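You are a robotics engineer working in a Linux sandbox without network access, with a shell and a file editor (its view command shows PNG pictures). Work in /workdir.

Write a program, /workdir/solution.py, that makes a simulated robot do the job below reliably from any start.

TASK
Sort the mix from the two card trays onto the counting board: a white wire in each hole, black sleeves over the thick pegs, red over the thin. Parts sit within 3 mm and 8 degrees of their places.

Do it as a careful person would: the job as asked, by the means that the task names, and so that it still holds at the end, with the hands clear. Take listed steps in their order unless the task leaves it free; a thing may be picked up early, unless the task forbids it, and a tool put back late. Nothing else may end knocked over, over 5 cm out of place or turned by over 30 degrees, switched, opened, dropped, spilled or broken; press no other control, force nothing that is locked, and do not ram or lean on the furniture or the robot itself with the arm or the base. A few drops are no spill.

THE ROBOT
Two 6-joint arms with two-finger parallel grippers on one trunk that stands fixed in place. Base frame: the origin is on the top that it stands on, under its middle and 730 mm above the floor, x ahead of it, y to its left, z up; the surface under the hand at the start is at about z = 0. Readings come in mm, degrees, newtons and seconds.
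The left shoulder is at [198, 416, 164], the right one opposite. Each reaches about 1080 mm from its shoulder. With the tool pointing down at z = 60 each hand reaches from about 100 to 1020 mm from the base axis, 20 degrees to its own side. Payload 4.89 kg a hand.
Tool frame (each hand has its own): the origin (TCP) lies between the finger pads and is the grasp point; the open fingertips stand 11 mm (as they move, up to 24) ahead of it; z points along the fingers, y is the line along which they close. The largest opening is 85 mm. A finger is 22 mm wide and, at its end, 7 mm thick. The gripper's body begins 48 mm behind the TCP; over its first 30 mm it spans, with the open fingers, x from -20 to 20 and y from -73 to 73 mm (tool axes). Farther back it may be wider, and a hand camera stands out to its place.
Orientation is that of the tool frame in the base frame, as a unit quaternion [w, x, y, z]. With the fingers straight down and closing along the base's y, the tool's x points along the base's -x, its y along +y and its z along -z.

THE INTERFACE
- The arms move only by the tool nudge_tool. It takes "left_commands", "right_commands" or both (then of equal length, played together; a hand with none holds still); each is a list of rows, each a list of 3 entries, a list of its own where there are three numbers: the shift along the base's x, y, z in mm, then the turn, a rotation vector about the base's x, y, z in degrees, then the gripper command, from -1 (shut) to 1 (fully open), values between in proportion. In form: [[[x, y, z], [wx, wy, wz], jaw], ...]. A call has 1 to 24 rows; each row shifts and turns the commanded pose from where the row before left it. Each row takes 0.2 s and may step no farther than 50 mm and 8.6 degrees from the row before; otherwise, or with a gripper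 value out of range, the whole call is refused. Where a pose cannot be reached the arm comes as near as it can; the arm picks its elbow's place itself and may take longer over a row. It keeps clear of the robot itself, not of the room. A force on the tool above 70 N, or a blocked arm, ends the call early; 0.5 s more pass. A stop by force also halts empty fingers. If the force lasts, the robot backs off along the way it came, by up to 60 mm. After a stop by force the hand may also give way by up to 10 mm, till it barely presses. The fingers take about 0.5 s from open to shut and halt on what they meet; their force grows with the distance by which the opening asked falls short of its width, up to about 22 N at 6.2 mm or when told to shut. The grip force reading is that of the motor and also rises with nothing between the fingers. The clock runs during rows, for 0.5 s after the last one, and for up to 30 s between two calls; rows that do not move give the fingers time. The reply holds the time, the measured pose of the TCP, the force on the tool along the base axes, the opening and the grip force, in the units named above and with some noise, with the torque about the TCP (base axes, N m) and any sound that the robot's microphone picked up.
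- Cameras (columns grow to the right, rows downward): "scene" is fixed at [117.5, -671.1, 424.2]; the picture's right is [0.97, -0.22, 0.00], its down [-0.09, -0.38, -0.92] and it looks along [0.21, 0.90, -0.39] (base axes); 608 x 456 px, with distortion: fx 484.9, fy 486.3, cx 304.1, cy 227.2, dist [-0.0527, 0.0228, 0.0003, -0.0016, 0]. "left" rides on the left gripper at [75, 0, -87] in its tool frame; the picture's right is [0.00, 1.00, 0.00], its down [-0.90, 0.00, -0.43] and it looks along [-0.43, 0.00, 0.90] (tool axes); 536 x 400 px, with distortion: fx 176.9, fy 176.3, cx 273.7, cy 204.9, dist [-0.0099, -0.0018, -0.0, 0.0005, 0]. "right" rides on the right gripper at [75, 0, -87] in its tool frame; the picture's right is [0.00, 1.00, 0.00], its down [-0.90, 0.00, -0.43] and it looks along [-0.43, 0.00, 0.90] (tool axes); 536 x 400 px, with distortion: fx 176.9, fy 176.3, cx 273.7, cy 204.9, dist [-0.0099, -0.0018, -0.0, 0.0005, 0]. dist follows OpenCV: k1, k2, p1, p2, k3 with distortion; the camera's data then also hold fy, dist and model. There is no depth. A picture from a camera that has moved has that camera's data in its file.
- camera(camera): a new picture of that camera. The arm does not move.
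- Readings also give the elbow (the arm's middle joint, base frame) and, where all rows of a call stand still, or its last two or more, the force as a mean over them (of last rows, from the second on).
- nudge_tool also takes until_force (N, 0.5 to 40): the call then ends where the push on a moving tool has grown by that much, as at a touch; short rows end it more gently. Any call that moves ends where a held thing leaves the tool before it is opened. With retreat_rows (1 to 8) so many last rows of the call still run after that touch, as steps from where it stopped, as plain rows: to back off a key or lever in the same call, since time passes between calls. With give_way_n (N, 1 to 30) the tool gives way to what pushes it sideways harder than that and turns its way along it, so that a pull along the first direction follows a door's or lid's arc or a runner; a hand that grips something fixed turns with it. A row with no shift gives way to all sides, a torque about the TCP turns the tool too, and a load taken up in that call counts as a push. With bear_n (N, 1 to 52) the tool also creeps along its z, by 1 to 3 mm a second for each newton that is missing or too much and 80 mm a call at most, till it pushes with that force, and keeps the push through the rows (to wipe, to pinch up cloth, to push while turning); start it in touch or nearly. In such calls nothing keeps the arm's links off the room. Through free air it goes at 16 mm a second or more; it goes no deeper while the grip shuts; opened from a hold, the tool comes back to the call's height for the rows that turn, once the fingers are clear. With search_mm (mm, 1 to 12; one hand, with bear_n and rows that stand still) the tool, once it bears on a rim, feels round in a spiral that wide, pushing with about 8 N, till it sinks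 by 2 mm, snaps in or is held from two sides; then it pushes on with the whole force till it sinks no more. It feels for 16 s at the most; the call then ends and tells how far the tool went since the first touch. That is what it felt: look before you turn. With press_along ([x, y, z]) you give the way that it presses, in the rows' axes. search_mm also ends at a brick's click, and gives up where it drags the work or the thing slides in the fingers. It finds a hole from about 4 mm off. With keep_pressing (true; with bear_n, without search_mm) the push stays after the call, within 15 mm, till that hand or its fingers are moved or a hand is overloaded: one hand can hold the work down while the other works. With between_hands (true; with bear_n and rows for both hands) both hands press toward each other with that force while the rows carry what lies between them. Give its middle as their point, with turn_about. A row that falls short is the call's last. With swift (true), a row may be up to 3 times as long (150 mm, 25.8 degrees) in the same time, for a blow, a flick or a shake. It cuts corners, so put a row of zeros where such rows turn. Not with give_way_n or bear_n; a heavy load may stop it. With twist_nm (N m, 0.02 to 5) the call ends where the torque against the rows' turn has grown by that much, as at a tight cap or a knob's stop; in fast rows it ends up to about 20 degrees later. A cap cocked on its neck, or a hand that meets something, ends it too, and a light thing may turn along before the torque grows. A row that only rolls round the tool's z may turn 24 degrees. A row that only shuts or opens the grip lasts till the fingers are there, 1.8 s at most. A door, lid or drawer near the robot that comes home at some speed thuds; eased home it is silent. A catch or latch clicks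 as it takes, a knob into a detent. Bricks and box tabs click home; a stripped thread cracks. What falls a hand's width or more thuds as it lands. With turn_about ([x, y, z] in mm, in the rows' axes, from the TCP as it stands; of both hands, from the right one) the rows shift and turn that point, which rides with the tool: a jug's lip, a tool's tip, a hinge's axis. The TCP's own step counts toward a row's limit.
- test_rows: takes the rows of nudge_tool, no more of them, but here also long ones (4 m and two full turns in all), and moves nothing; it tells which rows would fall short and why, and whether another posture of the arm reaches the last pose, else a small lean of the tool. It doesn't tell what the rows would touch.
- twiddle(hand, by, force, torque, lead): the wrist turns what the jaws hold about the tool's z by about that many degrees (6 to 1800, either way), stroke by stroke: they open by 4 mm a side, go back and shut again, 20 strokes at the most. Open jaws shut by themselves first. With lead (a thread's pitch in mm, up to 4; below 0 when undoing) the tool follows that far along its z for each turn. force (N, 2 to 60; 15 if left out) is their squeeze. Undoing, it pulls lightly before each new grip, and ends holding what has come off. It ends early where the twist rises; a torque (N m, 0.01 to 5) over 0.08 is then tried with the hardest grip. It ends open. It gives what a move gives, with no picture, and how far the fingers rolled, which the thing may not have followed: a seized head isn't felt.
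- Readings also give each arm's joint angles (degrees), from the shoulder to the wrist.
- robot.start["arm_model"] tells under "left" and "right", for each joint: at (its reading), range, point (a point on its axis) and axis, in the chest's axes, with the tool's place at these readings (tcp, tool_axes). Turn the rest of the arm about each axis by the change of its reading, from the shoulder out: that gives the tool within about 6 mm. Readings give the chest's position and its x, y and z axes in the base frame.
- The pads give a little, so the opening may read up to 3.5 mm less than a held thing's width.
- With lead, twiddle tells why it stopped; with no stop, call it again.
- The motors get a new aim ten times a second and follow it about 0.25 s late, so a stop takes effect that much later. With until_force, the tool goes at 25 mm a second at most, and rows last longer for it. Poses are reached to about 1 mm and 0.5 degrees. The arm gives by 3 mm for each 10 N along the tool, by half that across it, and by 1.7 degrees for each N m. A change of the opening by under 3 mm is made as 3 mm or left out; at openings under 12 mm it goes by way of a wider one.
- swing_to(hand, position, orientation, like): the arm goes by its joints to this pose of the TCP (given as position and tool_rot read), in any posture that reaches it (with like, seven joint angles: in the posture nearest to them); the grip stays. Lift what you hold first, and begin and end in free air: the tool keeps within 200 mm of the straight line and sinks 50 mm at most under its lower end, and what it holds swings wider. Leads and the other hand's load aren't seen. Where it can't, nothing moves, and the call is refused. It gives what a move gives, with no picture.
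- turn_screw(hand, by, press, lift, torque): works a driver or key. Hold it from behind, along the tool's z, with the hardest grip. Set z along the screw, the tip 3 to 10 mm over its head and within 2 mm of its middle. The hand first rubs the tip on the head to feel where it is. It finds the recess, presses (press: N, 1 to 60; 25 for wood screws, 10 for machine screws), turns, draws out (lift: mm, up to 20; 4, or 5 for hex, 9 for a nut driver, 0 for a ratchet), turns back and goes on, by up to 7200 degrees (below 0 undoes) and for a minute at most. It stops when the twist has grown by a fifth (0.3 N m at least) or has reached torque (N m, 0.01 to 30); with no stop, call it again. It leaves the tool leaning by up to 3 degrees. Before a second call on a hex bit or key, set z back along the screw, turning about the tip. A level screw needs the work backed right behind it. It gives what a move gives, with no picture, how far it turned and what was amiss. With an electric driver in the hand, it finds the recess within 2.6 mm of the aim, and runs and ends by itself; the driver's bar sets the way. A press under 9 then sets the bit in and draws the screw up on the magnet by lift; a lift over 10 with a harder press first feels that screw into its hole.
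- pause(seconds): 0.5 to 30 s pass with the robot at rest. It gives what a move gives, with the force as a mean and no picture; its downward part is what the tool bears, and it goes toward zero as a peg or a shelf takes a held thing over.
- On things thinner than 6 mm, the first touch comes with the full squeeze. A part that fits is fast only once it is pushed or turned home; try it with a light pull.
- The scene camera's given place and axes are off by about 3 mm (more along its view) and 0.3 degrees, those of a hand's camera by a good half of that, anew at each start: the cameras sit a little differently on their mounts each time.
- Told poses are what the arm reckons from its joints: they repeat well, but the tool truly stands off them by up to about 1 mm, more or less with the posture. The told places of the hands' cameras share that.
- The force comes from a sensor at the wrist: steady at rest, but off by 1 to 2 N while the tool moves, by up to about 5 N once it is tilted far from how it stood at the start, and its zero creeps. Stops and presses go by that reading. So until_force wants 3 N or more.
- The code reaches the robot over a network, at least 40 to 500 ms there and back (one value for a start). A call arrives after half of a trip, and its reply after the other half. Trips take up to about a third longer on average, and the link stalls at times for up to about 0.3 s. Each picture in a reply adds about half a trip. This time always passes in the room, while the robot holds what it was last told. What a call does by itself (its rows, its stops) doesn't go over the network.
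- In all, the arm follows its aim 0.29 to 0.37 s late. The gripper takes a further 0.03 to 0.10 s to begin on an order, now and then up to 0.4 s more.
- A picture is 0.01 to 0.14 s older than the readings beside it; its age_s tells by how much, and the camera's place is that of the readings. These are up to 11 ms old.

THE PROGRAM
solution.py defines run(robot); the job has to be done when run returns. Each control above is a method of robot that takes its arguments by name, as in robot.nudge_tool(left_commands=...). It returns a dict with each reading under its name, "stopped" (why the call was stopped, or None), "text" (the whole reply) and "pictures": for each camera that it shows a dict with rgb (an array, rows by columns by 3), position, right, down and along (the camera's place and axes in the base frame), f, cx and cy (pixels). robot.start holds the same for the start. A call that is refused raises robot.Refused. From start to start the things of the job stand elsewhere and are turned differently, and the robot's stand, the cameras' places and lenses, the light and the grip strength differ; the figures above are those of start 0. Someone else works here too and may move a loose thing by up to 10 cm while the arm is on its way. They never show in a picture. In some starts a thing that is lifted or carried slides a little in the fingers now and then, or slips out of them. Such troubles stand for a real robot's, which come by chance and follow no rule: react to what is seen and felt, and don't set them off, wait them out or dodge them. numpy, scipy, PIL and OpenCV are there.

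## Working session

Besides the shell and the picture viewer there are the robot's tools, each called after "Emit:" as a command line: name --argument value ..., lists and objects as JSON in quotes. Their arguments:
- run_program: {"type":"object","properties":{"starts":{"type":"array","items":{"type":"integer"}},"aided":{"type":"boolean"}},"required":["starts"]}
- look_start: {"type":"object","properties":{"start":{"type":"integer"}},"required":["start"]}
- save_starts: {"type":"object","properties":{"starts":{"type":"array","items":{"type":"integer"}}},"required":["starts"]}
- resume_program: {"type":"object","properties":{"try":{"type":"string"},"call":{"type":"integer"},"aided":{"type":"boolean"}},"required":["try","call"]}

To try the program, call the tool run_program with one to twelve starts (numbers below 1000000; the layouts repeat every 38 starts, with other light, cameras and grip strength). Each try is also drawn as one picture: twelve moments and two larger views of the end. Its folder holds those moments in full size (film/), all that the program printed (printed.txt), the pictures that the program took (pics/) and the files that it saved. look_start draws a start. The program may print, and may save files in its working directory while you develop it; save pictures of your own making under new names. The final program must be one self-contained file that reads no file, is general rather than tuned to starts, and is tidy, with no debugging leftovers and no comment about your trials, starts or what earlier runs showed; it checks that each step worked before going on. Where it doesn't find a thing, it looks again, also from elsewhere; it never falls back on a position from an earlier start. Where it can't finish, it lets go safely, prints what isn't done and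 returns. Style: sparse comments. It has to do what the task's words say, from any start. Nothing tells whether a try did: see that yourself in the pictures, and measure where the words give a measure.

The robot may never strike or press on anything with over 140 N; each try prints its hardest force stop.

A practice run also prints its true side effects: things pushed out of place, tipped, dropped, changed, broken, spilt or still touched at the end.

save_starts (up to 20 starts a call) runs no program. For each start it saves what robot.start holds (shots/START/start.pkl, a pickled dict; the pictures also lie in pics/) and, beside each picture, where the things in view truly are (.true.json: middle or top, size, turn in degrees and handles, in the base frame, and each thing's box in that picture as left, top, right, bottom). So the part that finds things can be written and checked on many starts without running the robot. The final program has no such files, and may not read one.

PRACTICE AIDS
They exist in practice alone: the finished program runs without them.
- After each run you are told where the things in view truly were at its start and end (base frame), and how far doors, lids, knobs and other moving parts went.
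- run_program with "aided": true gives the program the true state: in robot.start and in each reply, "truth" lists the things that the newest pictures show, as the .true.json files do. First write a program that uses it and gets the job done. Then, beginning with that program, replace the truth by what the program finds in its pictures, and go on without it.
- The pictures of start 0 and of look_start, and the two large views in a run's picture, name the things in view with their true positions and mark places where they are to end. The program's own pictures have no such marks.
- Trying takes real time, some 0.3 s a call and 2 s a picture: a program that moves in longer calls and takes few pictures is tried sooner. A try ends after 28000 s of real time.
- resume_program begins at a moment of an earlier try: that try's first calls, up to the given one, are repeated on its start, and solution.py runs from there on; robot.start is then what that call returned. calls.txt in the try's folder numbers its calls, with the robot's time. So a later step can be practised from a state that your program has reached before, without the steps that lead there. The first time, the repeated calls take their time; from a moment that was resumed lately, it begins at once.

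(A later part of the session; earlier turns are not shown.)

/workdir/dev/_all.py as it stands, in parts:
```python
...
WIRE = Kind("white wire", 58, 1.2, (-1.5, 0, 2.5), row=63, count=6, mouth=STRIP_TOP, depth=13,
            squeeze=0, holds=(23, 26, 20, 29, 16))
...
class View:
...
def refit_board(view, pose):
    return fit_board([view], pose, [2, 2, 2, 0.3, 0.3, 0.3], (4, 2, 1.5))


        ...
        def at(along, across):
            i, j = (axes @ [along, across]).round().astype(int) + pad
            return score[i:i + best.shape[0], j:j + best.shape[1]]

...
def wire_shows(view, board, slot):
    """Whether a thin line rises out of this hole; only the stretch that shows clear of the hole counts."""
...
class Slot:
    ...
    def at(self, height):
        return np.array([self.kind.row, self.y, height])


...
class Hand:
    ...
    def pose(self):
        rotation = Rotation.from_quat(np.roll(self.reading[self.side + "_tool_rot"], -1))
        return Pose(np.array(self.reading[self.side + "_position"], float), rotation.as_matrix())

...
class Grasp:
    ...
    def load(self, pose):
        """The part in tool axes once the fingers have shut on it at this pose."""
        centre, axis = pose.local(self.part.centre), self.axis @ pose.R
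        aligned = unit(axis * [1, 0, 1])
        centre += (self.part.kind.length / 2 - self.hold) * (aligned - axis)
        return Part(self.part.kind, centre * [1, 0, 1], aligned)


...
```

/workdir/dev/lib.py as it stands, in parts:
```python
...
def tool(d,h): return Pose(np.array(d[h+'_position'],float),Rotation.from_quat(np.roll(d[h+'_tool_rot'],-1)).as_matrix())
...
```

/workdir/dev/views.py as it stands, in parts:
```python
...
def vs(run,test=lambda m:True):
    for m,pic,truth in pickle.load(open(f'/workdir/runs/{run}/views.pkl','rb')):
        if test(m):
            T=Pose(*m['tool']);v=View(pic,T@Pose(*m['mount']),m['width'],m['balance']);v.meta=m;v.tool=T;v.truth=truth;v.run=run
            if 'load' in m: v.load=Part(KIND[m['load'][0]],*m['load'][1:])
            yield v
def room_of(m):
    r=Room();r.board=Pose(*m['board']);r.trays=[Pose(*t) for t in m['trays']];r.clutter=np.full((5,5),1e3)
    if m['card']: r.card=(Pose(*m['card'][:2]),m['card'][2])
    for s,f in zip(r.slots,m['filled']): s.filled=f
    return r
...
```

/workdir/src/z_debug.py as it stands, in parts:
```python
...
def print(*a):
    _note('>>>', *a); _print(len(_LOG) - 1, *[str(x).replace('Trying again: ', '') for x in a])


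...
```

Emit:
run_program --starts '[11412,11451,11490,11529,11568,11607,11646,11685,11724,11763,11802,11841]'

```text
start 11412: the program ran to its end; ended at 768 s after 398 calls; force stops 0; side effects: none; picture: runs/029_start11412/film.png
truly, at the start (base frame, mm): white wire offcut middle [315.0, 613.0, 13.0], turned -163.0 degrees; black rubber sleeve middle [377.0, 632.0, 10.0], turned -144.0 degrees; red plastic sleeve middle [396.0, 571.0, 8.0], turned -144.0 degrees; white wire offcut middle [329.0, 550.0, 13.0], turned 14.0 degrees; black rubber sleeve middle [412.0, 504.0, 10.0], turned -144.0 degrees; black rubber sleeve middle [258.0, 567.0, 10.0], turned -144.0 degrees; white wire offcut middle [350.0, 488.0, 13.0], turned -164.0 degrees; red plastic sleeve middle [278.0, 491.0, 8.0], turned -144.0 degrees; red plastic sleeve middle [352.0, -70.0, 8.0], turned 19.0 degrees; white wire offcut middle [419.0, -74.0, 13.0], turned 19.0 degrees; black rubber sleeve middle [485.0, -96.0, 10.0], turned 19.0 degrees; black rubber sleeve middle [352.0, -138.0, 10.0], turned 19.0 degrees; white wire offcut middle [421.0, -140.0, 13.0], turned 179.0 degrees; red plastic sleeve middle [486.0, -174.0, 8.0], turned 19.0 degrees; white wire offcut middle [418.0, -202.0, 13.0], turned 2.0 degrees; black rubber sleeve middle [353.0, -206.0, 10.0], turned 19.0 degrees
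truly, at the end (base frame, mm): 
90 the white wire doesn't show in its place.
398 All parts are in place.
398 real 576 cpu 73

start 11451: the program ran to its end; ended at 936 s after 397 calls; force stops 0; side effects: none; picture: runs/029_start11451/film.png
truly, at the start (base frame, mm): white wire offcut middle [383.0, 595.0, 13.0], turned 161.0 degrees; black rubber sleeve middle [444.0, 574.0, 10.0], turned 180.0 degrees; red plastic sleeve middle [423.0, 514.0, 8.0], turned 180.0 degrees; white wire offcut middle [357.0, 537.0, 13.0], turned -22.0 degrees; black rubber sleeve middle [397.0, 451.0, 10.0], turned 180.0 degrees; black rubber sleeve middle [310.0, 591.0, 10.0], turned 180.0 degrees; white wire offcut middle [338.0, 474.0, 13.0], turned 160.0 degrees; red plastic sleeve middle [281.0, 519.0, 8.0], turned 180.0 degrees; red plastic sleeve middle [289.0, -115.0, 8.0], turned 40.0 degrees; white wire offcut middle [352.0, -94.0, 13.0], turned 41.0 degrees; black rubber sleeve middle [422.0, -90.0, 10.0], turned 41.0 degrees; black rubber sleeve middle [314.0, -178.0, 10.0], turned 41.0 degrees; white wire offcut middle [378.0, -155.0, 13.0], turned -159.0 degrees; red plastic sleeve middle [451.0, -162.0, 8.0], turned 41.0 degrees; white wire offcut middle [398.0, -213.0, 13.0], turned 23.0 degrees; black rubber sleeve middle [340.0, -241.0, 10.0], turned 41.0 degrees
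truly, at the end (base frame, mm): 
153 the white wire doesn't show in its place.
397 All parts are in place.
397 real 637 cpu 72

start 11490: the program ran to its end; ended at 790 s after 388 calls; force stops 0; side effects: none; picture: runs/029_start11490/film.png
truly, at the start (base frame, mm): white wire offcut middle [283.0, 543.0, 13.0], turned -177.0 degrees; black rubber sleeve middle [348.0, 546.0, 10.0], turned -158.0 degrees; red plastic sleeve middle [352.0, 483.0, 8.0], turned -158.0 degrees; white wire offcut middle [282.0, 479.0, 13.0], turned 0.0 degrees; black rubber sleeve middle [351.0, 415.0, 10.0], turned -158.0 degrees; black rubber sleeve middle [217.0, 512.0, 10.0], turned -158.0 degrees; white wire offcut middle [287.0, 413.0, 13.0], turned -178.0 degrees; red plastic sleeve middle [218.0, 434.0, 8.0], turned -158.0 degrees; red plastic sleeve middle [191.0, -107.0, 8.0], turned 41.0 degrees; white wire offcut middle [253.0, -85.0, 13.0], turned 42.0 degrees; black rubber sleeve middle [323.0, -80.0, 10.0], turned 42.0 degrees; black rubber sleeve middle [216.0, -170.0, 10.0], turned 42.0 degrees; white wire offcut middle [281.0, -146.0, 13.0], turned -158.0 degrees; red plastic sleeve middle [354.0, -152.0, 8.0], turned 42.0 degrees; white wire offcut middle [302.0, -204.0, 13.0], turned 24.0 degrees; black rubber sleeve middle [243.0, -233.0, 10.0], turned 41.0 degrees
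truly, at the end (base frame, mm): white wire offcut middle [437.0, 304.0, 43.0], turned -82.0 degrees; black rubber sleeve middle [383.0, 263.0, 29.0], turned -92.0 degrees; red plastic sleeve middle [333.0, 262.0, 26.0], turned -73.0 degrees; white wire offcut middle [437.0, 264.0, 43.0], turned -95.0 degrees; black rubber sleeve middle [383.0, 221.0, 29.0], turned 48.0 degrees; black rubber sleeve middle [383.0, 305.0, 29.0], turned -104.0 degrees; white wire offcut middle [437.0, 221.0, 43.0], turned 20.0 degrees; red plastic sleeve middle [333.0, 221.0, 26.0], turned 34.0 degrees; red plastic sleeve middle [333.0, 179.0, 26.0], turned 90.0 degrees; white wire offcut middle [437.0, 179.0, 43.0], turned 6.0 degrees; black rubber sleeve middle [383.0, 137.0, 29.0], turned 77.0 degrees; black rubber sleeve middle [383.0, 179.0, 29.0], turned 77.0 degrees; white wire offcut middle [436.0, 94.0, 43.0], turned 115.0 degrees; red plastic sleeve middle [333.0, 137.0, 26.0], turned 88.0 degrees; white wire offcut middle [436.0, 136.0, 43.0], turned 0.0 degrees; black rubber sleeve middle [383.0, 95.0, 29.0], turned 80.0 degrees
388 All parts are in place.
388 real 562 cpu 68

start 11529: the program ran to its end; ended at 878 s after 429 calls; force stops 0; side effects: none; picture: runs/029_start11529/film.png
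truly, at the start (base frame, mm): white wire offcut middle [376.0, 603.0, 13.0], turned -156.0 degrees; black rubber sleeve middle [435.0, 630.0, 10.0], turned -137.0 degrees; red plastic sleeve middle [461.0, 571.0, 8.0], turned -137.0 degrees; white wire offcut middle [397.0, 543.0, 13.0], turned 21.0 degrees; black rubber sleeve middle [486.0, 508.0, 10.0], turned -137.0 degrees; black rubber sleeve middle [325.0, 550.0, 10.0], turned -137.0 degrees; white wire offcut middle [426.0, 483.0, 13.0], turned -157.0 degrees; red plastic sleeve middle [354.0, 477.0, 8.0], turned -137.0 degrees; red plastic sleeve middle [186.0, -58.0, 8.0], turned 35.0 degrees; white wire offcut middle [251.0, -43.0, 13.0], turned 36.0 degrees; black rubber sleeve middle [320.0, -45.0, 10.0], turned 35.0 degrees; black rubber sleeve middle [205.0, -123.0, 10.0], turned 36.0 degrees; white wire offcut middle [271.0, -105.0, 13.0], turned -164.0 degrees; red plastic sleeve middle [343.0, -119.0, 8.0], turned 36.0 degrees; white wire offcut middle [286.0, -166.0, 13.0], turned 18.0 degrees; black rubber sleeve middle [225.0, -188.0, 10.0], turned 35.0 degrees
truly, at the end (base frame, mm): 
68 the white wire doesn't show in its place.
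105 no room to take the white wire.
308 the fingers missed the black sleeve.
429 All parts are in place.
429 real 632 cpu 85

start 11568: the program ran to its end; ended at 794 s after 373 calls; force stops 0; side effects: none; picture: runs/029_start11568/film.png
truly, at the start (base frame, mm): white wire offcut middle [278.0, 597.0, 13.0], turned -170.0 degrees; black rubber sleeve middle [342.0, 608.0, 10.0], turned -151.0 degrees; red plastic sleeve middle [353.0, 545.0, 8.0], turned -151.0 degrees; white wire offcut middle [284.0, 533.0, 13.0], turned 7.0 degrees; black rubber sleeve middle [361.0, 478.0, 10.0], turned -151.0 degrees; black rubber sleeve middle [216.0, 558.0, 10.0], turned -151.0 degrees; white wire offcut middle [298.0, 469.0, 13.0], turned -171.0 degrees; red plastic sleeve middle [226.0, 480.0, 8.0], turned -151.0 degrees; red plastic sleeve middle [248.0, 8.0, 8.0], turned -6.0 degrees; white wire offcut middle [306.0, -23.0, 13.0], turned -6.0 degrees; black rubber sleeve middle [356.0, -71.0, 10.0], turned -6.0 degrees; black rubber sleeve middle [218.0, -53.0, 10.0], turned -6.0 degrees; white wire offcut middle [280.0, -84.0, 13.0], turned 154.0 degrees; red plastic sleeve middle [324.0, -142.0, 8.0], turned -6.0 degrees; white wire offcut middle [251.0, -139.0, 13.0], turned -23.0 degrees; black rubber sleeve middle [190.0, -115.0, 10.0], turned -6.0 degrees
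truly, at the end (base frame, mm): white wire offcut middle [437.0, 306.0, 43.0], turned -83.0 degrees; black rubber sleeve middle [383.0, 221.0, 29.0], turned 37.0 degrees; red plastic sleeve middle [333.0, 263.0, 26.0], turned -93.0 degrees; white wire offcut middle [437.0, 221.0, 43.0], turned 21.0 degrees; black rubber sleeve middle [383.0, 263.0, 29.0], turned -71.0 degrees; black rubber sleeve middle [383.0, 305.0, 29.0], turned -111.0 degrees; white wire offcut middle [437.0, 264.0, 43.0], turned -90.0 degrees; red plastic sleeve middle [333.0, 220.0, 26.0], turned 22.0 degrees; red plastic sleeve middle [333.0, 179.0, 26.0], turned 30.0 degrees; white wire offcut middle [436.0, 137.0, 43.0], turned 1.0 degrees; black rubber sleeve middle [383.0, 179.0, 29.0], turned 77.0 degrees; black rubber sleeve middle [383.0, 95.0, 29.0], turned 76.0 degrees; white wire offcut middle [437.0, 94.0, 43.0], turned 70.0 degrees; red plastic sleeve middle [333.0, 137.0, 26.0], turned 85.0 degrees; white wire offcut middle [437.0, 179.0, 43.0], turned 5.0 degrees; black rubber sleeve middle [383.0, 137.0, 29.0], turned 75.0 degrees
373 All parts are in place.
373 real 566 cpu 68

start 11607: the program ran to its end; ended at 779 s after 388 calls; force stops 0; side effects: none; picture: runs/029_start11607/film.png
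truly, at the start (base frame, mm): white wire offcut middle [331.0, 618.0, 13.0], turned -149.0 degrees; black rubber sleeve middle [387.0, 651.0, 10.0], turned -130.0 degrees; red plastic sleeve middle [420.0, 596.0, 8.0], turned -131.0 degrees; white wire offcut middle [359.0, 560.0, 13.0], turned 28.0 degrees; black rubber sleeve middle [451.0, 535.0, 10.0], turned -131.0 degrees; black rubber sleeve middle [287.0, 559.0, 10.0], turned -131.0 degrees; white wire offcut middle [395.0, 504.0, 13.0], turned -150.0 degrees; red plastic sleeve middle [324.0, 490.0, 8.0], turned -130.0 degrees; red plastic sleeve middle [231.0, -52.0, 8.0], turned 30.0 degrees; white wire offcut middle [297.0, -44.0, 13.0], turned 30.0 degrees; black rubber sleeve middle [366.0, -53.0, 10.0], turned 30.0 degrees; black rubber sleeve middle [243.0, -119.0, 10.0], turned 30.0 degrees; white wire offcut middle [311.0, -109.0, 13.0], turned -170.0 degrees; red plastic sleeve middle [381.0, -130.0, 8.0], turned 30.0 degrees; white wire offcut middle [320.0, -170.0, 13.0], turned 12.0 degrees; black rubber sleeve middle [257.0, -186.0, 10.0], turned 30.0 degrees
truly, at the end (base frame, mm): white wire offcut middle [437.0, 220.0, 43.0], turned 21.0 degrees; black rubber sleeve middle [383.0, 221.0, 29.0], turned 31.0 degrees; red plastic sleeve middle [333.0, 263.0, 26.0], turned -92.0 degrees; white wire offcut middle [437.0, 305.0, 43.0], turned -85.0 degrees; black rubber sleeve middle [383.0, 263.0, 29.0], turned -88.0 degrees; black rubber sleeve middle [384.0, 305.0, 29.0], turned -73.0 degrees; white wire offcut middle [436.0, 262.0, 43.0], turned -23.0 degrees; red plastic sleeve middle [333.0, 221.0, 26.0], turned 22.0 degrees; red plastic sleeve middle [333.0, 179.0, 26.0], turned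 71.0 degrees; white wire offcut middle [437.0, 138.0, 43.0], turned 0.0 degrees; black rubber sleeve middle [383.0, 179.0, 29.0], turned 75.0 degrees; black rubber sleeve middle [383.0, 95.0, 29.0], turned 77.0 degrees; white wire offcut middle [437.0, 179.0, 43.0], turned 5.0 degrees; red plastic sleeve middle [333.0, 137.0, 26.0], turned 83.0 degrees; white wire offcut middle [437.0, 95.0, 43.0], turned 73.0 degrees; black rubber sleeve middle [383.0, 137.0, 29.0], turned 41.0 degrees
388 All parts are in place.
388 real 551 cpu 69

start 11646: the program ran to its end; ended at 723 s after 394 calls; force stops 0; side effects: none; picture: runs/029_start11646/film.png
truly, at the start (base frame, mm): white wire offcut middle [329.0, 607.0, 13.0], turned 167.0 degrees; black rubber sleeve middle [392.0, 592.0, 10.0], turned -174.0 degrees; red plastic sleeve middle [378.0, 530.0, 8.0], turned -174.0 degrees; white wire offcut middle [310.0, 546.0, 13.0], turned -16.0 degrees; black rubber sleeve middle [359.0, 465.0, 10.0], turned -174.0 degrees; black rubber sleeve middle [257.0, 595.0, 10.0], turned -174.0 degrees; white wire offcut middle [297.0, 481.0, 13.0], turned 166.0 degrees; red plastic sleeve middle [236.0, 520.0, 8.0], turned -174.0 degrees; red plastic sleeve middle [269.0, -62.0, 8.0], turned 22.0 degrees; white wire offcut middle [335.0, -62.0, 13.0], turned 23.0 degrees; black rubber sleeve middle [403.0, -80.0, 10.0], turned 22.0 degrees; black rubber sleeve middle [272.0, -130.0, 10.0], turned 22.0 degrees; white wire offcut middle [341.0, -128.0, 13.0], turned -177.0 degrees; red plastic sleeve middle [408.0, -158.0, 8.0], turned 23.0 degrees; white wire offcut middle [342.0, -190.0, 13.0], turned 5.0 degrees; black rubber sleeve middle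 [278.0, -198.0, 10.0], turned 22.0 degrees
truly, at the end (base frame, mm): 
149 the white wire doesn't show in its place.
394 All parts are in place.
394 real 528 cpu 66

start 11685: the program ran to its end; ended at 783 s after 389 calls; force stops 0; side effects: none; picture: runs/029_start11685/film.png
truly, at the start (base frame, mm): white wire offcut middle [300.0, 561.0, 13.0], turned -174.0 degrees; black rubber sleeve middle [365.0, 568.0, 10.0], turned -155.0 degrees; red plastic sleeve middle [371.0, 504.0, 8.0], turned -156.0 degrees; white wire offcut middle [301.0, 497.0, 13.0], turned 3.0 degrees; black rubber sleeve middle [374.0, 436.0, 10.0], turned -155.0 degrees; black rubber sleeve middle [235.0, 527.0, 10.0], turned -155.0 degrees; white wire offcut middle [310.0, 432.0, 13.0], turned -175.0 degrees; red plastic sleeve middle [240.0, 449.0, 8.0], turned -155.0 degrees; red plastic sleeve middle [163.0, -78.0, 8.0], turned 35.0 degrees; white wire offcut middle [228.0, -63.0, 13.0], turned 36.0 degrees; black rubber sleeve middle [297.0, -65.0, 10.0], turned 35.0 degrees; black rubber sleeve middle [181.0, -143.0, 10.0], turned 35.0 degrees; white wire offcut middle [248.0, -126.0, 13.0], turned -165.0 degrees; red plastic sleeve middle [320.0, -140.0, 8.0], turned 35.0 degrees; white wire offcut middle [263.0, -186.0, 13.0], turned 18.0 degrees; black rubber sleeve middle [201.0, -208.0, 10.0], turned 35.0 degrees
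truly, at the end (base frame, mm): white wire offcut middle [437.0, 305.0, 43.0], turned -85.0 degrees; black rubber sleeve middle [383.0, 263.0, 29.0], turned -94.0 degrees; red plastic sleeve middle [333.0, 263.0, 26.0], turned -75.0 degrees; white wire offcut middle [437.0, 264.0, 43.0], turned -90.0 degrees; black rubber sleeve middle [383.0, 221.0, 29.0], turned 46.0 degrees; black rubber sleeve middle [383.0, 305.0, 29.0], turned -110.0 degrees; white wire offcut middle [437.0, 221.0, 43.0], turned 20.0 degrees; red plastic sleeve middle [333.0, 221.0, 26.0], turned 24.0 degrees; red plastic sleeve middle [333.0, 178.0, 26.0], turned 60.0 degrees; white wire offcut middle [437.0, 137.0, 43.0], turned 0.0 degrees; black rubber sleeve middle [383.0, 137.0, 29.0], turned 73.0 degrees; black rubber sleeve middle [383.0, 178.0, 29.0], turned 72.0 degrees; white wire offcut middle [437.0, 179.0, 43.0], turned 80.0 degrees; red plastic sleeve middle [333.0, 137.0, 26.0], turned 67.0 degrees; white wire offcut middle [437.0, 95.0, 43.0], turned 68.0 degrees; black rubber sleeve middle [383.0, 95.0, 29.0], turned 77.0 degrees
389 All parts are in place.
389 real 572 cpu 76

start 11724: the program ran to its end; ended at 792 s after 422 calls; force stops 0; side effects: none; picture: runs/029_start11724/film.png
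truly, at the start (base frame, mm): white wire offcut middle [289.0, 599.0, 13.0], turned 177.0 degrees; black rubber sleeve middle [354.0, 596.0, 10.0], turned -164.0 degrees; red plastic sleeve middle [351.0, 532.0, 8.0], turned -164.0 degrees; white wire offcut middle [281.0, 536.0, 13.0], turned -5.0 degrees; black rubber sleeve middle [343.0, 465.0, 10.0], turned -164.0 degrees; black rubber sleeve middle [219.0, 574.0, 10.0], turned -164.0 degrees; white wire offcut middle [280.0, 469.0, 13.0], turned 177.0 degrees; red plastic sleeve middle [213.0, 497.0, 8.0], turned -164.0 degrees; red plastic sleeve middle [247.0, -6.0, 8.0], turned 16.0 degrees; white wire offcut middle [313.0, -14.0, 13.0], turned 16.0 degrees; black rubber sleeve middle [378.0, -39.0, 10.0], turned 16.0 degrees; black rubber sleeve middle [243.0, -74.0, 10.0], turned 16.0 degrees; white wire offcut middle [311.0, -80.0, 13.0], turned 176.0 degrees; red plastic sleeve middle [375.0, -117.0, 8.0], turned 16.0 degrees; white wire offcut middle [305.0, -142.0, 13.0], turned -1.0 degrees; black rubber sleeve middle [240.0, -142.0, 10.0], turned 16.0 degrees
truly, at the end (base frame, mm): white wire offcut middle [437.0, 306.0, 43.0], turned -85.0 degrees; black rubber sleeve middle [383.0, 221.0, 29.0], turned 35.0 degrees; red plastic sleeve middle [333.0, 263.0, 26.0], turned -72.0 degrees; white wire offcut middle [437.0, 263.0, 43.0], turned -90.0 degrees; black rubber sleeve middle [383.0, 262.0, 29.0], turned -140.0 degrees; black rubber sleeve middle [383.0, 305.0, 29.0], turned -77.0 degrees; white wire offcut middle [438.0, 220.0, 43.0], turned 20.0 degrees; red plastic sleeve middle [333.0, 221.0, 26.0], turned -25.0 degrees; red plastic sleeve middle [333.0, 178.0, 26.0], turned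 85.0 degrees; white wire offcut middle [436.0, 95.0, 43.0], turned 70.0 degrees; black rubber sleeve middle [383.0, 179.0, 29.0], turned 64.0 degrees; black rubber sleeve middle [383.0, 137.0, 29.0], turned 73.0 degrees; white wire offcut middle [436.0, 136.0, 43.0], turned 74.0 degrees; red plastic sleeve middle [333.0, 137.0, 26.0], turned 80.0 degrees; white wire offcut middle [436.0, 179.0, 43.0], turned 3.0 degrees; black rubber sleeve middle [383.0, 95.0, 29.0], turned 87.0 degrees
164 the white wire doesn't show in its place.
206 the fingers missed the black sleeve.
422 All parts are in place.
422 real 576 cpu 70

start 11763: the program ran to its end; ended at 800 s after 403 calls; force stops 0; side effects: none; picture: runs/029_start11763/film.png
truly, at the start (base frame, mm): white wire offcut middle [305.0, 613.0, 13.0], turned 174.0 degrees; black rubber sleeve middle [370.0, 606.0, 10.0], turned -167.0 degrees; red plastic sleeve middle [363.0, 543.0, 8.0], turned -167.0 degrees; white wire offcut middle [293.0, 550.0, 13.0], turned -9.0 degrees; black rubber sleeve middle [351.0, 476.0, 10.0], turned -167.0 degrees; black rubber sleeve middle [235.0, 593.0, 10.0], turned -167.0 degrees; white wire offcut middle [288.0, 485.0, 13.0], turned 173.0 degrees; red plastic sleeve middle [223.0, 516.0, 8.0], turned -167.0 degrees; white wire offcut middle [224.0, -38.0, 13.0], turned 55.0 degrees; black rubber sleeve middle [290.0, -17.0, 10.0], turned 55.0 degrees; black rubber sleeve middle [207.0, -129.0, 10.0], turned 55.0 degrees; white wire offcut middle [264.0, -90.0, 13.0], turned -145.0 degrees; red plastic sleeve middle [337.0, -80.0, 8.0], turned 55.0 degrees; white wire offcut middle [298.0, -142.0, 13.0], turned 38.0 degrees; black rubber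 sleeve middle [248.0, -184.0, 10.0], turned 55.0 degrees; leaflet middle [651.0, 154.0, 133.0], turned -88.0 degrees
truly, at the end (base frame, mm): white wire offcut middle [437.0, 304.0, 43.0], turned -83.0 degrees; black rubber sleeve middle [383.0, 263.0, 29.0], turned 0.0 degrees; red plastic sleeve middle [333.0, 263.0, 26.0], turned -111.0 degrees; white wire offcut middle [437.0, 263.0, 43.0], turned -95.0 degrees; black rubber sleeve middle [383.0, 221.0, 29.0], turned 34.0 degrees; black rubber sleeve middle [383.0, 305.0, 29.0], turned -72.0 degrees; red plastic sleeve middle [334.0, 221.0, 26.0], turned -28.0 degrees; red plastic sleeve middle [333.0, 179.0, 26.0], turned 67.0 degrees; white wire offcut middle [437.0, 137.0, 43.0], turned 71.0 degrees; black rubber sleeve middle [383.0, 179.0, 29.0], turned 84.0 degrees; black rubber sleeve middle [383.0, 137.0, 29.0], turned 74.0 degrees; white wire offcut middle [437.0, 95.0, 43.0], turned 95.0 degrees; red plastic sleeve middle [333.0, 137.0, 26.0], turned 86.0 degrees; black rubber sleeve middle [383.0, 95.0, 29.0], turned 72.0 degrees; card tray middle [296.0, 548.0, 10.0], turned -98.0 degrees; card tray middle [261.0, -88.0, 10.0], turned -54.0 degrees
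139 the white wire doesn't show in its place.
403 All parts are in place.
403 real 586 cpu 73

start 11802: the program ran to its end; ended at 736 s after 389 calls; force stops 0; side effects: none; picture: runs/029_start11802/film.png
truly, at the start (base frame, mm): white wire offcut middle [350.0, 601.0, 13.0], turned -161.0 degrees; black rubber sleeve middle [412.0, 622.0, 10.0], turned -142.0 degrees; red plastic sleeve middle [432.0, 561.0, 8.0], turned -143.0 degrees; white wire offcut middle [366.0, 539.0, 13.0], turned 16.0 degrees; black rubber sleeve middle [450.0, 496.0, 10.0], turned -143.0 degrees; black rubber sleeve middle [294.0, 553.0, 10.0], turned -143.0 degrees; white wire offcut middle [388.0, 477.0, 13.0], turned -162.0 degrees; red plastic sleeve middle [316.0, 478.0, 8.0], turned -142.0 degrees; red plastic sleeve middle [281.0, -54.0, 8.0], turned 8.0 degrees; white wire offcut middle [345.0, -71.0, 13.0], turned 8.0 degrees; black rubber sleeve middle [406.0, -105.0, 10.0], turned 8.0 degrees; black rubber sleeve middle [267.0, -121.0, 10.0], turned 8.0 degrees; white wire offcut middle [334.0, -136.0, 13.0], turned 168.0 degrees; red plastic sleeve middle [392.0, -181.0, 8.0], turned 8.0 degrees; white wire offcut middle [320.0, -196.0, 13.0], turned -9.0 degrees; black rubber sleeve middle [255.0, -188.0, 10.0], turned 8.0 degrees
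truly, at the end (base frame, mm): 
389 All parts are in place.
389 real 542 cpu 66

start 11841: the program ran to its end; ended at 738 s after 387 calls; force stops 0; side effects: none; picture: runs/029_start11841/film.png
truly, at the start (base frame, mm): white wire offcut middle [327.0, 556.0, 13.0], turned -158.0 degrees; black rubber sleeve middle [388.0, 581.0, 10.0], turned -139.0 degrees; red plastic sleeve middle [412.0, 522.0, 8.0], turned -139.0 degrees; white wire offcut middle [347.0, 495.0, 13.0], turned 19.0 degrees; black rubber sleeve middle [433.0, 457.0, 10.0], turned -139.0 degrees; black rubber sleeve middle [275.0, 505.0, 10.0], turned -139.0 degrees; white wire offcut middle [373.0, 435.0, 13.0], turned -159.0 degrees; red plastic sleeve middle [301.0, 432.0, 8.0], turned -139.0 degrees; red plastic sleeve middle [275.0, -18.0, 8.0], turned -7.0 degrees; white wire offcut middle [333.0, -50.0, 13.0], turned -7.0 degrees; black rubber sleeve middle [383.0, -98.0, 10.0], turned -7.0 degrees; black rubber sleeve middle [245.0, -78.0, 10.0], turned -7.0 degrees; white wire offcut middle [306.0, -110.0, 13.0], turned 153.0 degrees; red plastic sleeve middle [350.0, -169.0, 8.0], turned -7.0 degrees; white wire offcut middle [277.0, -165.0, 13.0], turned -24.0 degrees; black rubber sleeve middle [216.0, -140.0, 10.0], turned -7.0 degrees
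truly, at the end (base frame, mm): white wire offcut middle [437.0, 221.0, 43.0], turned 20.0 degrees; black rubber sleeve middle [383.0, 263.0, 29.0], turned -89.0 degrees; red plastic sleeve middle [333.0, 263.0, 26.0], turned -85.0 degrees; white wire offcut middle [437.0, 263.0, 43.0], turned -95.0 degrees; black rubber sleeve middle [383.0, 221.0, 29.0], turned 54.0 degrees; black rubber sleeve middle [383.0, 305.0, 29.0], turned -71.0 degrees; white wire offcut middle [437.0, 305.0, 43.0], turned 0.0 degrees; red plastic sleeve middle [333.0, 221.0, 26.0], turned -92.0 degrees; red plastic sleeve middle [333.0, 179.0, 26.0], turned 71.0 degrees; white wire offcut middle [437.0, 95.0, 43.0], turned 70.0 degrees; black rubber sleeve middle [383.0, 179.0, 29.0], turned 72.0 degrees; black rubber sleeve middle [383.0, 137.0, 29.0], turned 69.0 degrees; white wire offcut middle [436.0, 178.0, 43.0], turned 4.0 degrees; red plastic sleeve middle [333.0, 137.0, 26.0], turned 73.0 degrees; white wire offcut middle [437.0, 137.0, 43.0], turned 0.0 degrees; black rubber sleeve middle [383.0, 95.0, 29.0], turned 102.0 degrees
268 no room to take the black sleeve.
387 All parts are in place.
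387 real 535 cpu 66
```

```bash
cd /workdir/runs; for r in 029_*; do echo == $r; grep -n -B4 -A3 '>>>' $r/notes.txt | grep -v "All parts\|real " | cut -c1-230 | grep -B4 -A3 "Trying"; done | head -150
```

```text
== 029_start11412
12-[76 137s] PICK r white [419. -74.  13.] az 164 lean 34 hold 23 w 2.5/25.4 explained=0.85 error=0.0 along 0.0 side 0.0
13-[80 151s]     load 
14-[87 163s]     ins 0  depth 13.1/13.0 end [0.19 0.08]
15-[90 167s]   PLACE azimuth=70 miss=[  0.19   0.08 -13.1 ] y -105.0 board [-0.17  0.45 -0.38] seat 0.3799999952316284 
16:[90 167s] >>> Trying again: the white wire doesn't show in its place.
17-[93 177s] SCAN [364. 140.   0.] [4, 6, 4] []
18-[95 180s] SCAN [364. 260.   0.] [4, 6, 4] []
19-[97 183s] SCAN [334. 200.   0.] [4, 6, 4] []
== 029_start11451
24-[141 331s] PICK r white [352. -93.  13.] az 6 lean 34 hold 26 w 2.4/23.0 explained=0.83 error=0.0 along 0.0 side 0.0
25-[145 343s]     load 
26-[150 355s]     ins 0  depth 10.8/10.9 end [-0.47 -0.46]
27-[153 359s]   PLACE azimuth=70 miss=[ -0.47  -0.46 -10.75] y -105.0 board [-0.71  0.2   0.39] seat 0.38999998569488525 
28:[153 359s] >>> Trying again: the white wire doesn't show in its place.
29-[156 371s] SCAN [365. 141.  -0.] [1, 6, 4] []
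30-[158 375s] SCAN [365. 261.  -0.] [1, 6, 4] []
31-[160 379s] SCAN [335. 201.  -0.] [1, 6, 4] []
== 029_start11490
== 029_start11529
8-[56 110s] PICK r white [ 272. -104.   13.] az -160 lean 34 hold 23 w 2.5/19.6 explained=0.79 error=0.0 along 0.0 side 0.0
9-[60 124s]     load 
10-[65 135s]     ins 0  depth 12.7/13.0 end [ 0.21 -0.02]
11-[68 139s]   PLACE azimuth=75 miss=[  0.21  -0.02 -12.67] y -63.0 board [ 0.22 -0.38  1.12] seat 0.4399999976158142 
12:[68 139s] >>> Trying again: the white wire doesn't show in its place.
13-[71 149s] SCAN [364. 140.  -0.] [5, 6, 4] []
14-[73 153s] SCAN [364. 260.  -0.] [5, 6, 4] []
15-[75 156s] SCAN [334. 200.  -0.] [5, 6, 4] []
--
19-[91 198s]     load 
20-[98 211s]     ins 0  depth 13.5/12.8 end [-0.21  0.43]
21-[101 215s]   PLACE azimuth=70 miss=[ -0.21   0.43 -13.48] y -105.0 board [ 0.16 -0.23  1.17] seat 0.7900000214576721 
22-[105 230s] PICK l white [377. 604.  13.] az -144 lean 34 hold 26 w 11.2/0.0 explained=0.84 along 0.0 side 0.0
23:[105 230s] >>> Trying again: no room to take the white wire.
24-[108 238s] SCAN [377. 604.  13.] [3, 6, 4] []
25-[116 252s] PICK l white [427. 485.  13.] az 29 lean 22 hold 23 w 2.5/19.4 explained=0.92 error=0.0 along 0.0 side 0.0
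26-[119 259s]     load 
--
60-[293 601s]     ins 0  depth 9.3/9.0 end [0.11 0.49]
61-[294 601s]     load gauge [ 1.73  0.5  -0.   -0.05] lean 34
62-[297 605s]   PLACE azimuth=75 miss=[ 0.14  0.61 -9.29] y -63.0 board [ 0.08 -0.26  0.85] seat [0.59 0.93 0.74] 
63-[308 626s] PICK r black [321. -45.  10.] az -111 lean 34 hold 9 w 19.4/0.1 explained=0.75 error=0.36 along 0.0 side 0.0
64:[308 626s] >>> Trying again: the fingers missed the black sleeve.
65-[311 632s] SCAN [321. -45.  10.] [0, 1, 4] []
66-[320 652s] PICK r black [322. -45.  10.] az -114 lean 34 hold 9 w 10.4/2.0 explained=0.75 error=0.28 along 0.0 side 0.0
67-[323 659s]     load gauge [ 1.71  0.49  0.05 -0.2 ] lean 36
== 029_start11568
== 029_start11607
== 029_start11646
24-[135 252s] PICK r white [334. -61.  13.] az 168 lean 34 hold 23 w 2.3/30.0 explained=0.87 error=0.0 along 0.0 side 0.0
25-[139 265s]     load 
26-[146 276s]     ins 0  depth 13.2/13.0 end [ 0.14 -0.1 ]
27-[149 280s]   PLACE azimuth=70 miss=[  0.14  -0.1  -13.16] y -105.0 board [0.94 2.17 0.09] seat 0.25 
28:[149 280s] >>> Trying again: the white wire doesn't show in its place.
29-[152 290s] SCAN [362. 139.  -0.] [1, 6, 4] []
30-[154 293s] SCAN [362. 259.  -0.] [1, 6, 4] []
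31-[156 296s] SCAN [332. 199.  -0.] [1, 6, 4] []
== 029_start11685
== 029_start11724
25-[152 285s] PICK r white [312. -13.  13.] az 161 lean 34 hold 23 w 2.3/31.4 explained=0.83 error=0.0 along 0.0 side 0.0
26-[156 297s]     load 
27-[161 307s]     ins 0  depth 13.2/13.0 end [-0.29  0.2 ]
28-[164 311s]   PLACE azimuth=70 miss=[ -0.29   0.2  -13.18] y -105.0 board [ 1.52 -0.63  0.07] seat 0.4000000059604645 
29:[164 311s] >>> Trying again: the white wire doesn't show in its place.
30-[167 320s] SCAN [363. 141.   0.] [1, 6, 4] []
31-[169 324s] SCAN [363. 261.   0.] [1, 6, 4] []
32-[171 327s] SCAN [333. 201.   0.] [1, 6, 4] []
--
37-[193 370s]     ins 0  depth 9.2/9.0 end [-0.19  0.26]
38-[194 370s]     load gauge [ 1.82  0.62  0.1  -0.15] lean 36
39-[197 374s]   PLACE azimuth=75 miss=[-0.07  0.7  -9.31] y -21.0 board [ 1.27 -1.33 -0.  ] seat [0.61 0.92 0.76] 
40-[206 390s] PICK r black [ 241. -141.   10.] az -105 lean 34 hold 9 w 19.5/0.1 explained=0.71 error=-0.24 along 0.0 side 0.0
41:[206 390s] >>> Trying again: the fingers missed the black sleeve.
42-[209 396s] SCAN [ 241. -141.   10.] [0, 5, 4] []
43-[218 411s] PICK r black [244. -74.  10.] az -67 lean 34 hold 9 w 10.5/2.6 explained=0.85 error=0.14 along 0.0 side 0.0
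44-[221 418s]     load gauge [ 1.95  0.69 -0.4  -0.45] lean 35
== 029_start11763
21-[128 252s] PICK r white [224. -38.  13.] az -160 lean 34 hold 26 w 2.5/32.9 explained=0.75 error=0.0 along 0.0 side 0.0
22-[132 266s]     load 
23-[136 274s]     ins 0  depth 11.5/10.9 end [-0.18 -0.07]
24-[139 278s]   PLACE azimuth=70 miss=[ -0.18  -0.07 -11.5 ] y -63.0 board [-0.3   1.14  0.36] seat 0.41999998688697815 
25:[139 278s] >>> Trying again: the white wire doesn't show in its place.
26-[142 288s] SCAN [364. 139.  -0.] [2, 6, 4] []
27-[144 292s] SCAN [364. 259.  -0.] [2, 6, 4] []
28-[146 296s] SCAN [334. 199.  -0.] [2, 6, 4] []
== 029_start11802
== 029_start11841
50-[262 504s]     ins 0  depth 8.5/9.0 end [-0.21  0.67]
51-[263 504s]     load gauge [ 1.76  0.53 -0.05  0.1 ] lean 35
52-[266 507s]   PLACE azimuth=75 miss=[-0.28  0.4  -8.49] y -63.0 board [ 0.69  0.22 -0.43] seat [0.59 0.93 0.3 ] 
53-[268 514s] PICK r black [ 217. -140.   10.] az -128 lean 34 hold 9 w 19.8/0.1 explained=0.74 along 0.0 side 0.0
54:[268 514s] >>> Trying again: no room to take the black sleeve.
55-[270 519s] SCAN [ 217. -140.   10.] [0, 1, 4] []
56-[279 537s] PICK r black [ 217. -140.   10.] az -129 lean 28 hold 9 w 10.9/0.8 explained=0.69 error=0.05 along 0.0 side 0.0
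57-[282 544s]     load gauge [ 1.77  0.67  0.1  -0.4 ] lean 31
```

```bash
cd /workdir; cat dev/views.py dev/lib.py dev/calls.py; ls runs/029_start11412 runs/029_start11412/film
```

```text
from lib import *
def views(run):
    L,V=pickle.load(open(f'/workdir/runs/{run}/log.pkl','rb'));out=[]
    for m in V:
        pic=L[m['call']][2]['pictures'][m['side']];T=Pose(*m['tool'])
        v=View(pic,T@Pose(*m['mount']),m['width'],m['balance']);v.meta=m;v.tool=T;v.truth=L[m['call']][2].get('truth');out.append(v)
    return L,out
KIND={k.name:k for k in KINDS}
def crop(v,centre,half,k,marks=()):
    c=np.round(centre).astype(int);im=np.clip(v.rgb,0,255).astype(np.uint8)
    im=cv2.getRectSubPix(im,(2*half[0]+1,2*half[1]+1),(float(c[0]),float(c[1])));im=cv2.resize(im,None,fx=k,fy=k,interpolation=cv2.INTER_CUBIC)
    for pts,col in marks:
        for p in np.atleast_2d(pts): cv2.circle(im,tuple(np.round((p-c+half+.5)*k-.5).astype(int).tolist()),1,col,-1)
    cv2.putText(im,str(v.meta['call']),(3,14),0,.5,(0,255,255),1)
    return im
def vs(run,test=lambda m:True):
    for m,pic,truth in pickle.load(open(f'/workdir/runs/{run}/views.pkl','rb')):
        if test(m):
            T=Pose(*m['tool']);v=View(pic,T@Pose(*m['mount']),m['width'],m['balance']);v.meta=m;v.tool=T;v.truth=truth;v.run=run
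            if 'load' in m: v.load=Part(KIND[m['load'][0]],*m['load'][1:])
            yield v
def room_of(m):
    r=Room();r.board=Pose(*m['board']);r.trays=[Pose(*t) for t in m['trays']];r.clutter=np.full((5,5),1e3)
    if m['card']: r.card=(Pose(*m['card'][:2]),m['card'][2])
    for s,f in zip(r.slots,m['filled']): s.filled=f
    return r
def survey(run):
    import json,os
    from PIL import Image
    L,V=pickle.load(open(f'/workdir/runs/{run}/log.pkl','rb'))
    calls=[(i,kw['camera'],L[i-1][2]) for i,(n,kw,o,st) in enumerate(L) if n=='camera' and st and st[0][0]=='survey']
    files=sorted(f for f in glob.glob(f'/workdir/runs/{run}/pics/*.png') if '000_' not in f)[:len(calls)]
    out=[]
    for (i,side,o),f in zip(calls,files):
        assert side in f
        m=next((m for m in V if m['side']==side),None)
        j=json.load(open(f[:-3]+'json'));j=dict(j);j['rgb']=np.array(Image.open(f))[...,:3]
        T=tool(o,side)
        v=View(j,T@(Pose(*m['mount']) if m else NOM),85,m['balance'] if m else 1.0)
        body=[TRUNK]
        for s in SIDES:
            c,r=arm_spheres(s,inverse(s,tool(o,s)),85);b=np.c_[c[0],r][r>3]
            body.append(b[:len(TUBE)][TUBE<5] if s==side else b)
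        v.hide(np.vstack(body));v.side=side;out.append(v)
    return out,V
import sys,pickle,time,glob
src=''.join(open(f).read() for f in sorted(glob.glob('/workdir/src/[a-y]_*.py')))
exec(compile(src,'/workdir/dev/_all.py','exec'));open('/workdir/dev/_all.py','w').write(src)
from util import save,grid as montage,load
np.set_printoptions(precision=2,suppress=True,linewidth=200)
def tool(d,h): return Pose(np.array(d[h+'_position'],float),Rotation.from_quat(np.roll(d[h+'_tool_rot'],-1)).as_matrix())
NOM=Pose(np.array([75,0,-87.2]),np.array([[0,1,0],[-.9026,0,-.4305],[-.4305,0,.9026]]).T)
STARTS=(0,1,2,3,4,5,6,7,8,9,10,35)
def dataset(s):
    L=pickle.load(open(f'/workdir/runs/009_start{s}/log.pkl','rb'));V=[None]*len(L)
    for h in SIDES:
        I=[i for i,d in enumerate(L) if d['cam']==h]
        m,share=calibrate([View(L[i]['pictures'][h],NOM,85) for i in I],85.3)
        assert share>.85,share
        g=white_balance([View(L[i]['pictures'][h],tool(L[i],h)@m,85) for i in I[:2]])
        for i in I: V[i]=View(L[i]['pictures'][h],tool(L[i],h)@m,85,g)
    T={tuple(t['centre']):t for d in L for t in d['truth']}
    return V,list(T.values())
from lib import *
L,V=pickle.load(open(sys.argv[1]+'/log.pkl','rb'))
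prev={}
for i,(n,kw,o,st) in enumerate(L):
    if n in('nudge_tool','start','pause'):
        if kw and n=='nudge_tool' and int(sys.argv[2])<=i<=int(sys.argv[3]):
            h='left' if 'left_commands' in kw else 'right';r=kw[h+'_commands'];a,b=tool(prev,h),tool(o,h)
            print(i,st[0][0][:5],st[0][1],h[0],len(r),'cmd',np.sum([x[0] for x in r],0),'moved',b.p-a.p,'rot',np.sum([x[1] for x in r],0),turn_between(a.R,b.R),'p',b.p,'F',o[h+'_force'],'w',o[h+'_gripper_width'],f"{o['t']-prev['t']:.1f}s",(o['stopped'] or '')[:60])
        prev=o
runs/029_start11412:
calls.txt
film
film.png
log.pkl
notes.txt
pics
printed.txt
solution.py
views.pkl

runs/029_start11412/film:
00_0s.png
01_26s.png
02_65s.png
03_91s.png
04_125s.png
05_183s.png
06_233s.png
07_333s.png
08_414s.png
09_516s.png
10_715s.png
11_768s.png
```

```bash
cd /workdir/dev; python3 calls.py ../runs/029_start11529 299 322 | cut -c1-250; python3 calls.py ../runs/029_start11724 199 207| cut -c1-250; python3 - <<'E'
import pickle
for r,a,b in (('11529',303,322),('11724',201,207)):
    L,V=pickle.load(open(f'/workdir/runs/029_start{r}/log.pkl','rb'))
    print([(i,L[i][2]['right_gripper_width'],L[i][2]['right_grip_force']) for i in range(a,b)])
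E
```

```text
301 pick 1393 r 1 cmd [ 0.82  0.79 -6.45] moved [ 0.7  1.5 -5.9] rot [-0.08 -0.09 -3.98] [ 0.03 -0.04 -3.78] p [324.1 -35.6  57.3] F [1.1, 0.6, 0.9] w 20.5 1.5s 
302 pick 1394 r 6 cmd [  0.12  -0.71 -23.55] moved [  0.5  -0.6 -24.1] rot [-0.11 -0.05 -0.2 ] [-0.06  0.1  -0.52] p [324.6 -36.2  33.2] F [1.7, 0.0, 0.9] w 20.5 2.0s 
303 pick 1398 r 11 cmd [-0.38 -0.11 -6.45] moved [ 0.1  0.  -2.8] rot [-0.05 -0.15  0.32] [-0.11 -0.03  0.09] p [324.7 -36.2  30.4] F [2.0, 0.1, 1.4] w 20.5 2.4s stopped in row 9 (right hand): the force on the tool changed
304 pick 1402 r 1 cmd [0.  0.  0.7] moved [-0.2 -0.1  0.7] rot [0. 0. 0.] [ 0.06 -0.09  0.02] p [324.5 -36.3  31.1] F [2.3, 0.1, 1.1] w 20.5 1.1s 
305 pick 1405 r 4 cmd [0 0 0] moved [0.1 0.  0.2] rot [0 0 0] [-0.14 -0.01  0.45] p [324.6 -36.3  31.3] F [1.9, 0.2, 1.2] w 9.7 1.8s 
306 pick 1405 r 4 cmd [0 0 0] moved [0. 0. 0.] rot [0 0 0] [0. 0. 0.] p [324.6 -36.3  31.3] F [1.9, 0.3, 0.7] w 20.2 1.8s 
307 pick 1405 r 4 cmd [0 0 0] moved [0. 0. 0.] rot [0 0 0] [0. 0. 0.] p [324.6 -36.3  31.3] F [1.8, 0.3, 0.8] w 10.8 1.9s 
308 pick 1405 r 4 cmd [0 0 0] moved [0. 0. 0.] rot [0 0 0] [0. 0. 0.] p [324.6 -36.3  31.3] F [2.1, 0.3, 0.9] w 19.4 1.8s 
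309 recov 1512 r 5 cmd [ 0.  0. 30.] moved [ 0.   0.2 29.8] rot [0. 0. 0.] [ 0.15 -0.03 -0.01] p [324.6 -36.1  61.1] F [1.6, 0.4, 0.6] w 19.4 1.8s 
310 look_ 1118 r 18 cmd [ 51.03  -9.34 198.9 ] moved [ 50.6  -9.4 199.2] rot [ 45.41  16.19 104.12] [ 32.8   22.   107.27] p [375.2 -45.5 260.3] F [0.9, 0.0, 0.4] w 19.4 4.6s 
312 pick 1381 r 18 cmd [ -49.71    9.12 -197.55] moved [ -49.1    9.1 -197.9] rot [ -45.64  -15.34 -104.45] [ -33.08  -21.73 -107.58] p [326.1 -36.4  62.4] F [1.8, 0.3, 0.2] w 19.4 8.6s 
315 pick 1393 r 1 cmd [-0.22 -0.15 -5.65] moved [-0.5 -0.9 -6. ] rot [-0.07 -0.2  -2.81] [ 0.24 -0.31 -3.13] p [325.6 -37.3  56.4] F [1.4, 0.2, 0.8] w 19.4 1.4s 
316 pick 1394 r 6 cmd [  0.28   0.75 -22.65] moved [  0.2   0.6 -22.4] rot [-0.31  0.12  0.32] [-0.14  0.08  0.16] p [325.8 -36.7  34. ] F [1.4, 0.1, 1.3] w 19.4 2.1s 
317 pick 1398 r 13 cmd [ 0.08  0.15 -7.25] moved [ 0.1  0.5 -3.7] rot [-0.16  0.04  0.16] [-0.59 -0.04  0.32] p [325.9 -36.2  30.3] F [1.2, -0.1, 1.6] w 19.4 2.5s stopped in row 10 (right hand): the force on the tool change
318 pick 1402 r 1 cmd [0.  0.  0.7] moved [-0.1 -0.3  1. ] rot [0. 0. 0.] [0. 0. 0.] p [325.8 -36.5  31.3] F [1.4, 0.2, 0.6] w 19.4 1.1s 
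319 pick 1405 r 4 cmd [0 0 0] moved [0.  0.1 0. ] rot [0 0 0] [0. 0. 0.] p [325.8 -36.4  31.3] F [1.3, 0.3, 0.5] w 10.4 1.8s 
320 pick 1409 r 5 cmd [ 0.  0. 40.] moved [-0.1  0.2 39.9] rot [0. 0. 0.] [ 0.15 -0.03 -0.01] p [325.7 -36.2  71.2] F [1.2, 0.1, 0.7] w 10.4 1.8s 
321 appro 1462 r 19 cmd [ 49.9  111.37  16.7 ] moved [ 49.7 111.4  16.5] rot [ 80.29 -40.96  -1.81] [ 83.37 -33.73   3.64] p [375.4  75.2  87.7] F [-0.2, -0.2, -0.7] w 10.4 5.4s 
322 appro 1463 r 5 cmd [  0.2   -0.03 -14.8 ] moved [  0.2   0.1 -14.3] rot [-0.04  0.08 -0.11] [0. 0. 0.] p [375.6  75.3  73.4] F [-0.4, -1.1, -0.5] w 10.4 1.9s 
201 pick 1393 r 1 cmd [ 0.91 -0.06 -6.05] moved [ 0.2  0.3 -6.4] rot [ 0.08 -0.02 -1.93] [ 0.   -0.05 -2.12] p [ 242.8 -131.5   56.4] F [0.3, 0.0, 1.0] w 20.3 1.0s 
202 pick 1394 r 6 cmd [  0.71  -0.36 -22.65] moved [  1.2  -0.9 -22.6] rot [0.08 0.03 0.19] [0. 0. 0.] p [ 244.  -132.4   33.8] F [0.4, -0.1, 0.4] w 20.3 1.9s 
203 pick 1398 r 12 cmd [-0.49  0.54 -7.05] moved [ 0.1 -0.1 -4. ] rot [0.08 0.03 0.19] [0. 0. 0.] p [ 244.1 -132.5   29.8] F [0.6, -0.3, 1.1] w 20.3 2.5s stopped in row 10 (right hand): the force on the tool change
204 pick 1402 r 1 cmd [0.  0.  0.7] moved [ 0.  -0.1  1.1] rot [0. 0. 0.] [0. 0. 0.] p [ 244.1 -132.6   30.9] F [0.8, -0.4, 0.2] w 20.3 0.9s 
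205 pick 1405 r 4 cmd [0 0 0] moved [-0.1  0.   0. ] rot [0 0 0] [0.02 0.01 0.59] p [ 244.  -132.6   30.9] F [0.8, -0.5, 0.4] w 10.9 1.7s 
206 pick 1405 r 4 cmd [0 0 0] moved [ 0.   0.  -0.1] rot [0 0 0] [0. 0. 0.] p [ 244.  -132.6   30.8] F [0.9, -0.7, 0.2] w 19.5 1.7s 
207 recov 1512 r 5 cmd [ 0.  0. 30.] moved [-0.3  0.1 29.8] rot [0. 0. 0.] [ 0.09  0.07 -0.03] p [ 243.7 -132.5   60.6] F [0.2, -1.2, -0.3] w 19.5 1.6s Traceback (most recent call last):
  File "<stdin>", line 4, in <module>
KeyError: 'right_gripper_width'
```

```bash
cd /workdir/dev; cat > t27.py <<'E'
from views import *
import os
runs=[r for r in sorted(os.listdir('/workdir/runs')) if r[:3] in sys.argv[1].split(',')]
P=[];N=[];IP=[];IN=[];SP=[];SN=[]
for run in runs:
    V=list(vs(run))
    for v in V:
        m=v.meta
        if m['fn']=='place' and not m['held'] and m['slot'][0][0]=='w':
            room=room_of(m);b=refit_board(v,room.board)[0]
            for s in room.slots:
                if s.kind is WIRE and s.y==m['slot'][1]:
                    wire_shows(v,b,s);sight=b(s.at(34))-v.pose.p
                    P.append((wire_shows.debug,-sight[2]/np.linalg.norm(sight[:2]),m.get('azimuth',0)))
    # inspections
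    ins=[v for v in V if v.meta['fn']=='look_down' and abs(v.tool.p[2]-190)<3]
    for k in range(0,len(ins)-2,3):
        room=room_of(ins[k].meta);sc=[]
        for v in ins[k:k+3]:
            b=refit_board(v,room.board)[0];row=[]
            for s in room.slots[:6]:
                wire_shows(v,b,s);sight=b(s.at(34))-v.pose.p;st=-sight[2]/np.linalg.norm(sight[:2])
                row.append(wire_shows.debug/(0.45 if st>1.5 else .15))
            sc.append(row)
        sc=np.max(sc,0)
        for s,x in zip(room.slots,sc): (IP if s.filled else IN).append(x)
P=np.array(P);print('after place',len(P));print(P[np.argsort(P[:,0]/np.where(P[:,1]>1.5,.45,.15))][:14])
print('inspect pos',len(IP),np.sort(IP)[:12]);print('inspect neg',len(IN),np.sort(IN)[::-1][:12])
E
python3 t27.py 027,029
```

```text
after place 144
[[  0.25   1.72  70.  ]
 [  0.3    1.63 -85.  ]
 [  0.38   1.68  70.  ]
 [  0.39   1.69  70.  ]
 [  0.39   1.65  70.  ]
 [  0.39   1.61 -95.  ]
 [  0.39   1.64  70.  ]
 [  0.41   1.63  70.  ]
 [  0.42   1.61  70.  ]
 [  0.44   1.63  75.  ]
 [  0.45   1.72  70.  ]
 [  0.45   1.62 -85.  ]
 [  0.47   1.64 -85.  ]
 [  0.48   1.69 -85.  ]]
inspect pos 204 [1.63 1.66 1.67 1.79 1.83 1.89 1.89 1.94 1.95 2.01 2.04 2.06]
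inspect neg 12 [0.61 0.59 0.35 0.24 0.22 0.14 0.12 0.12 0.11 0.06 0.05 0.  ]
```

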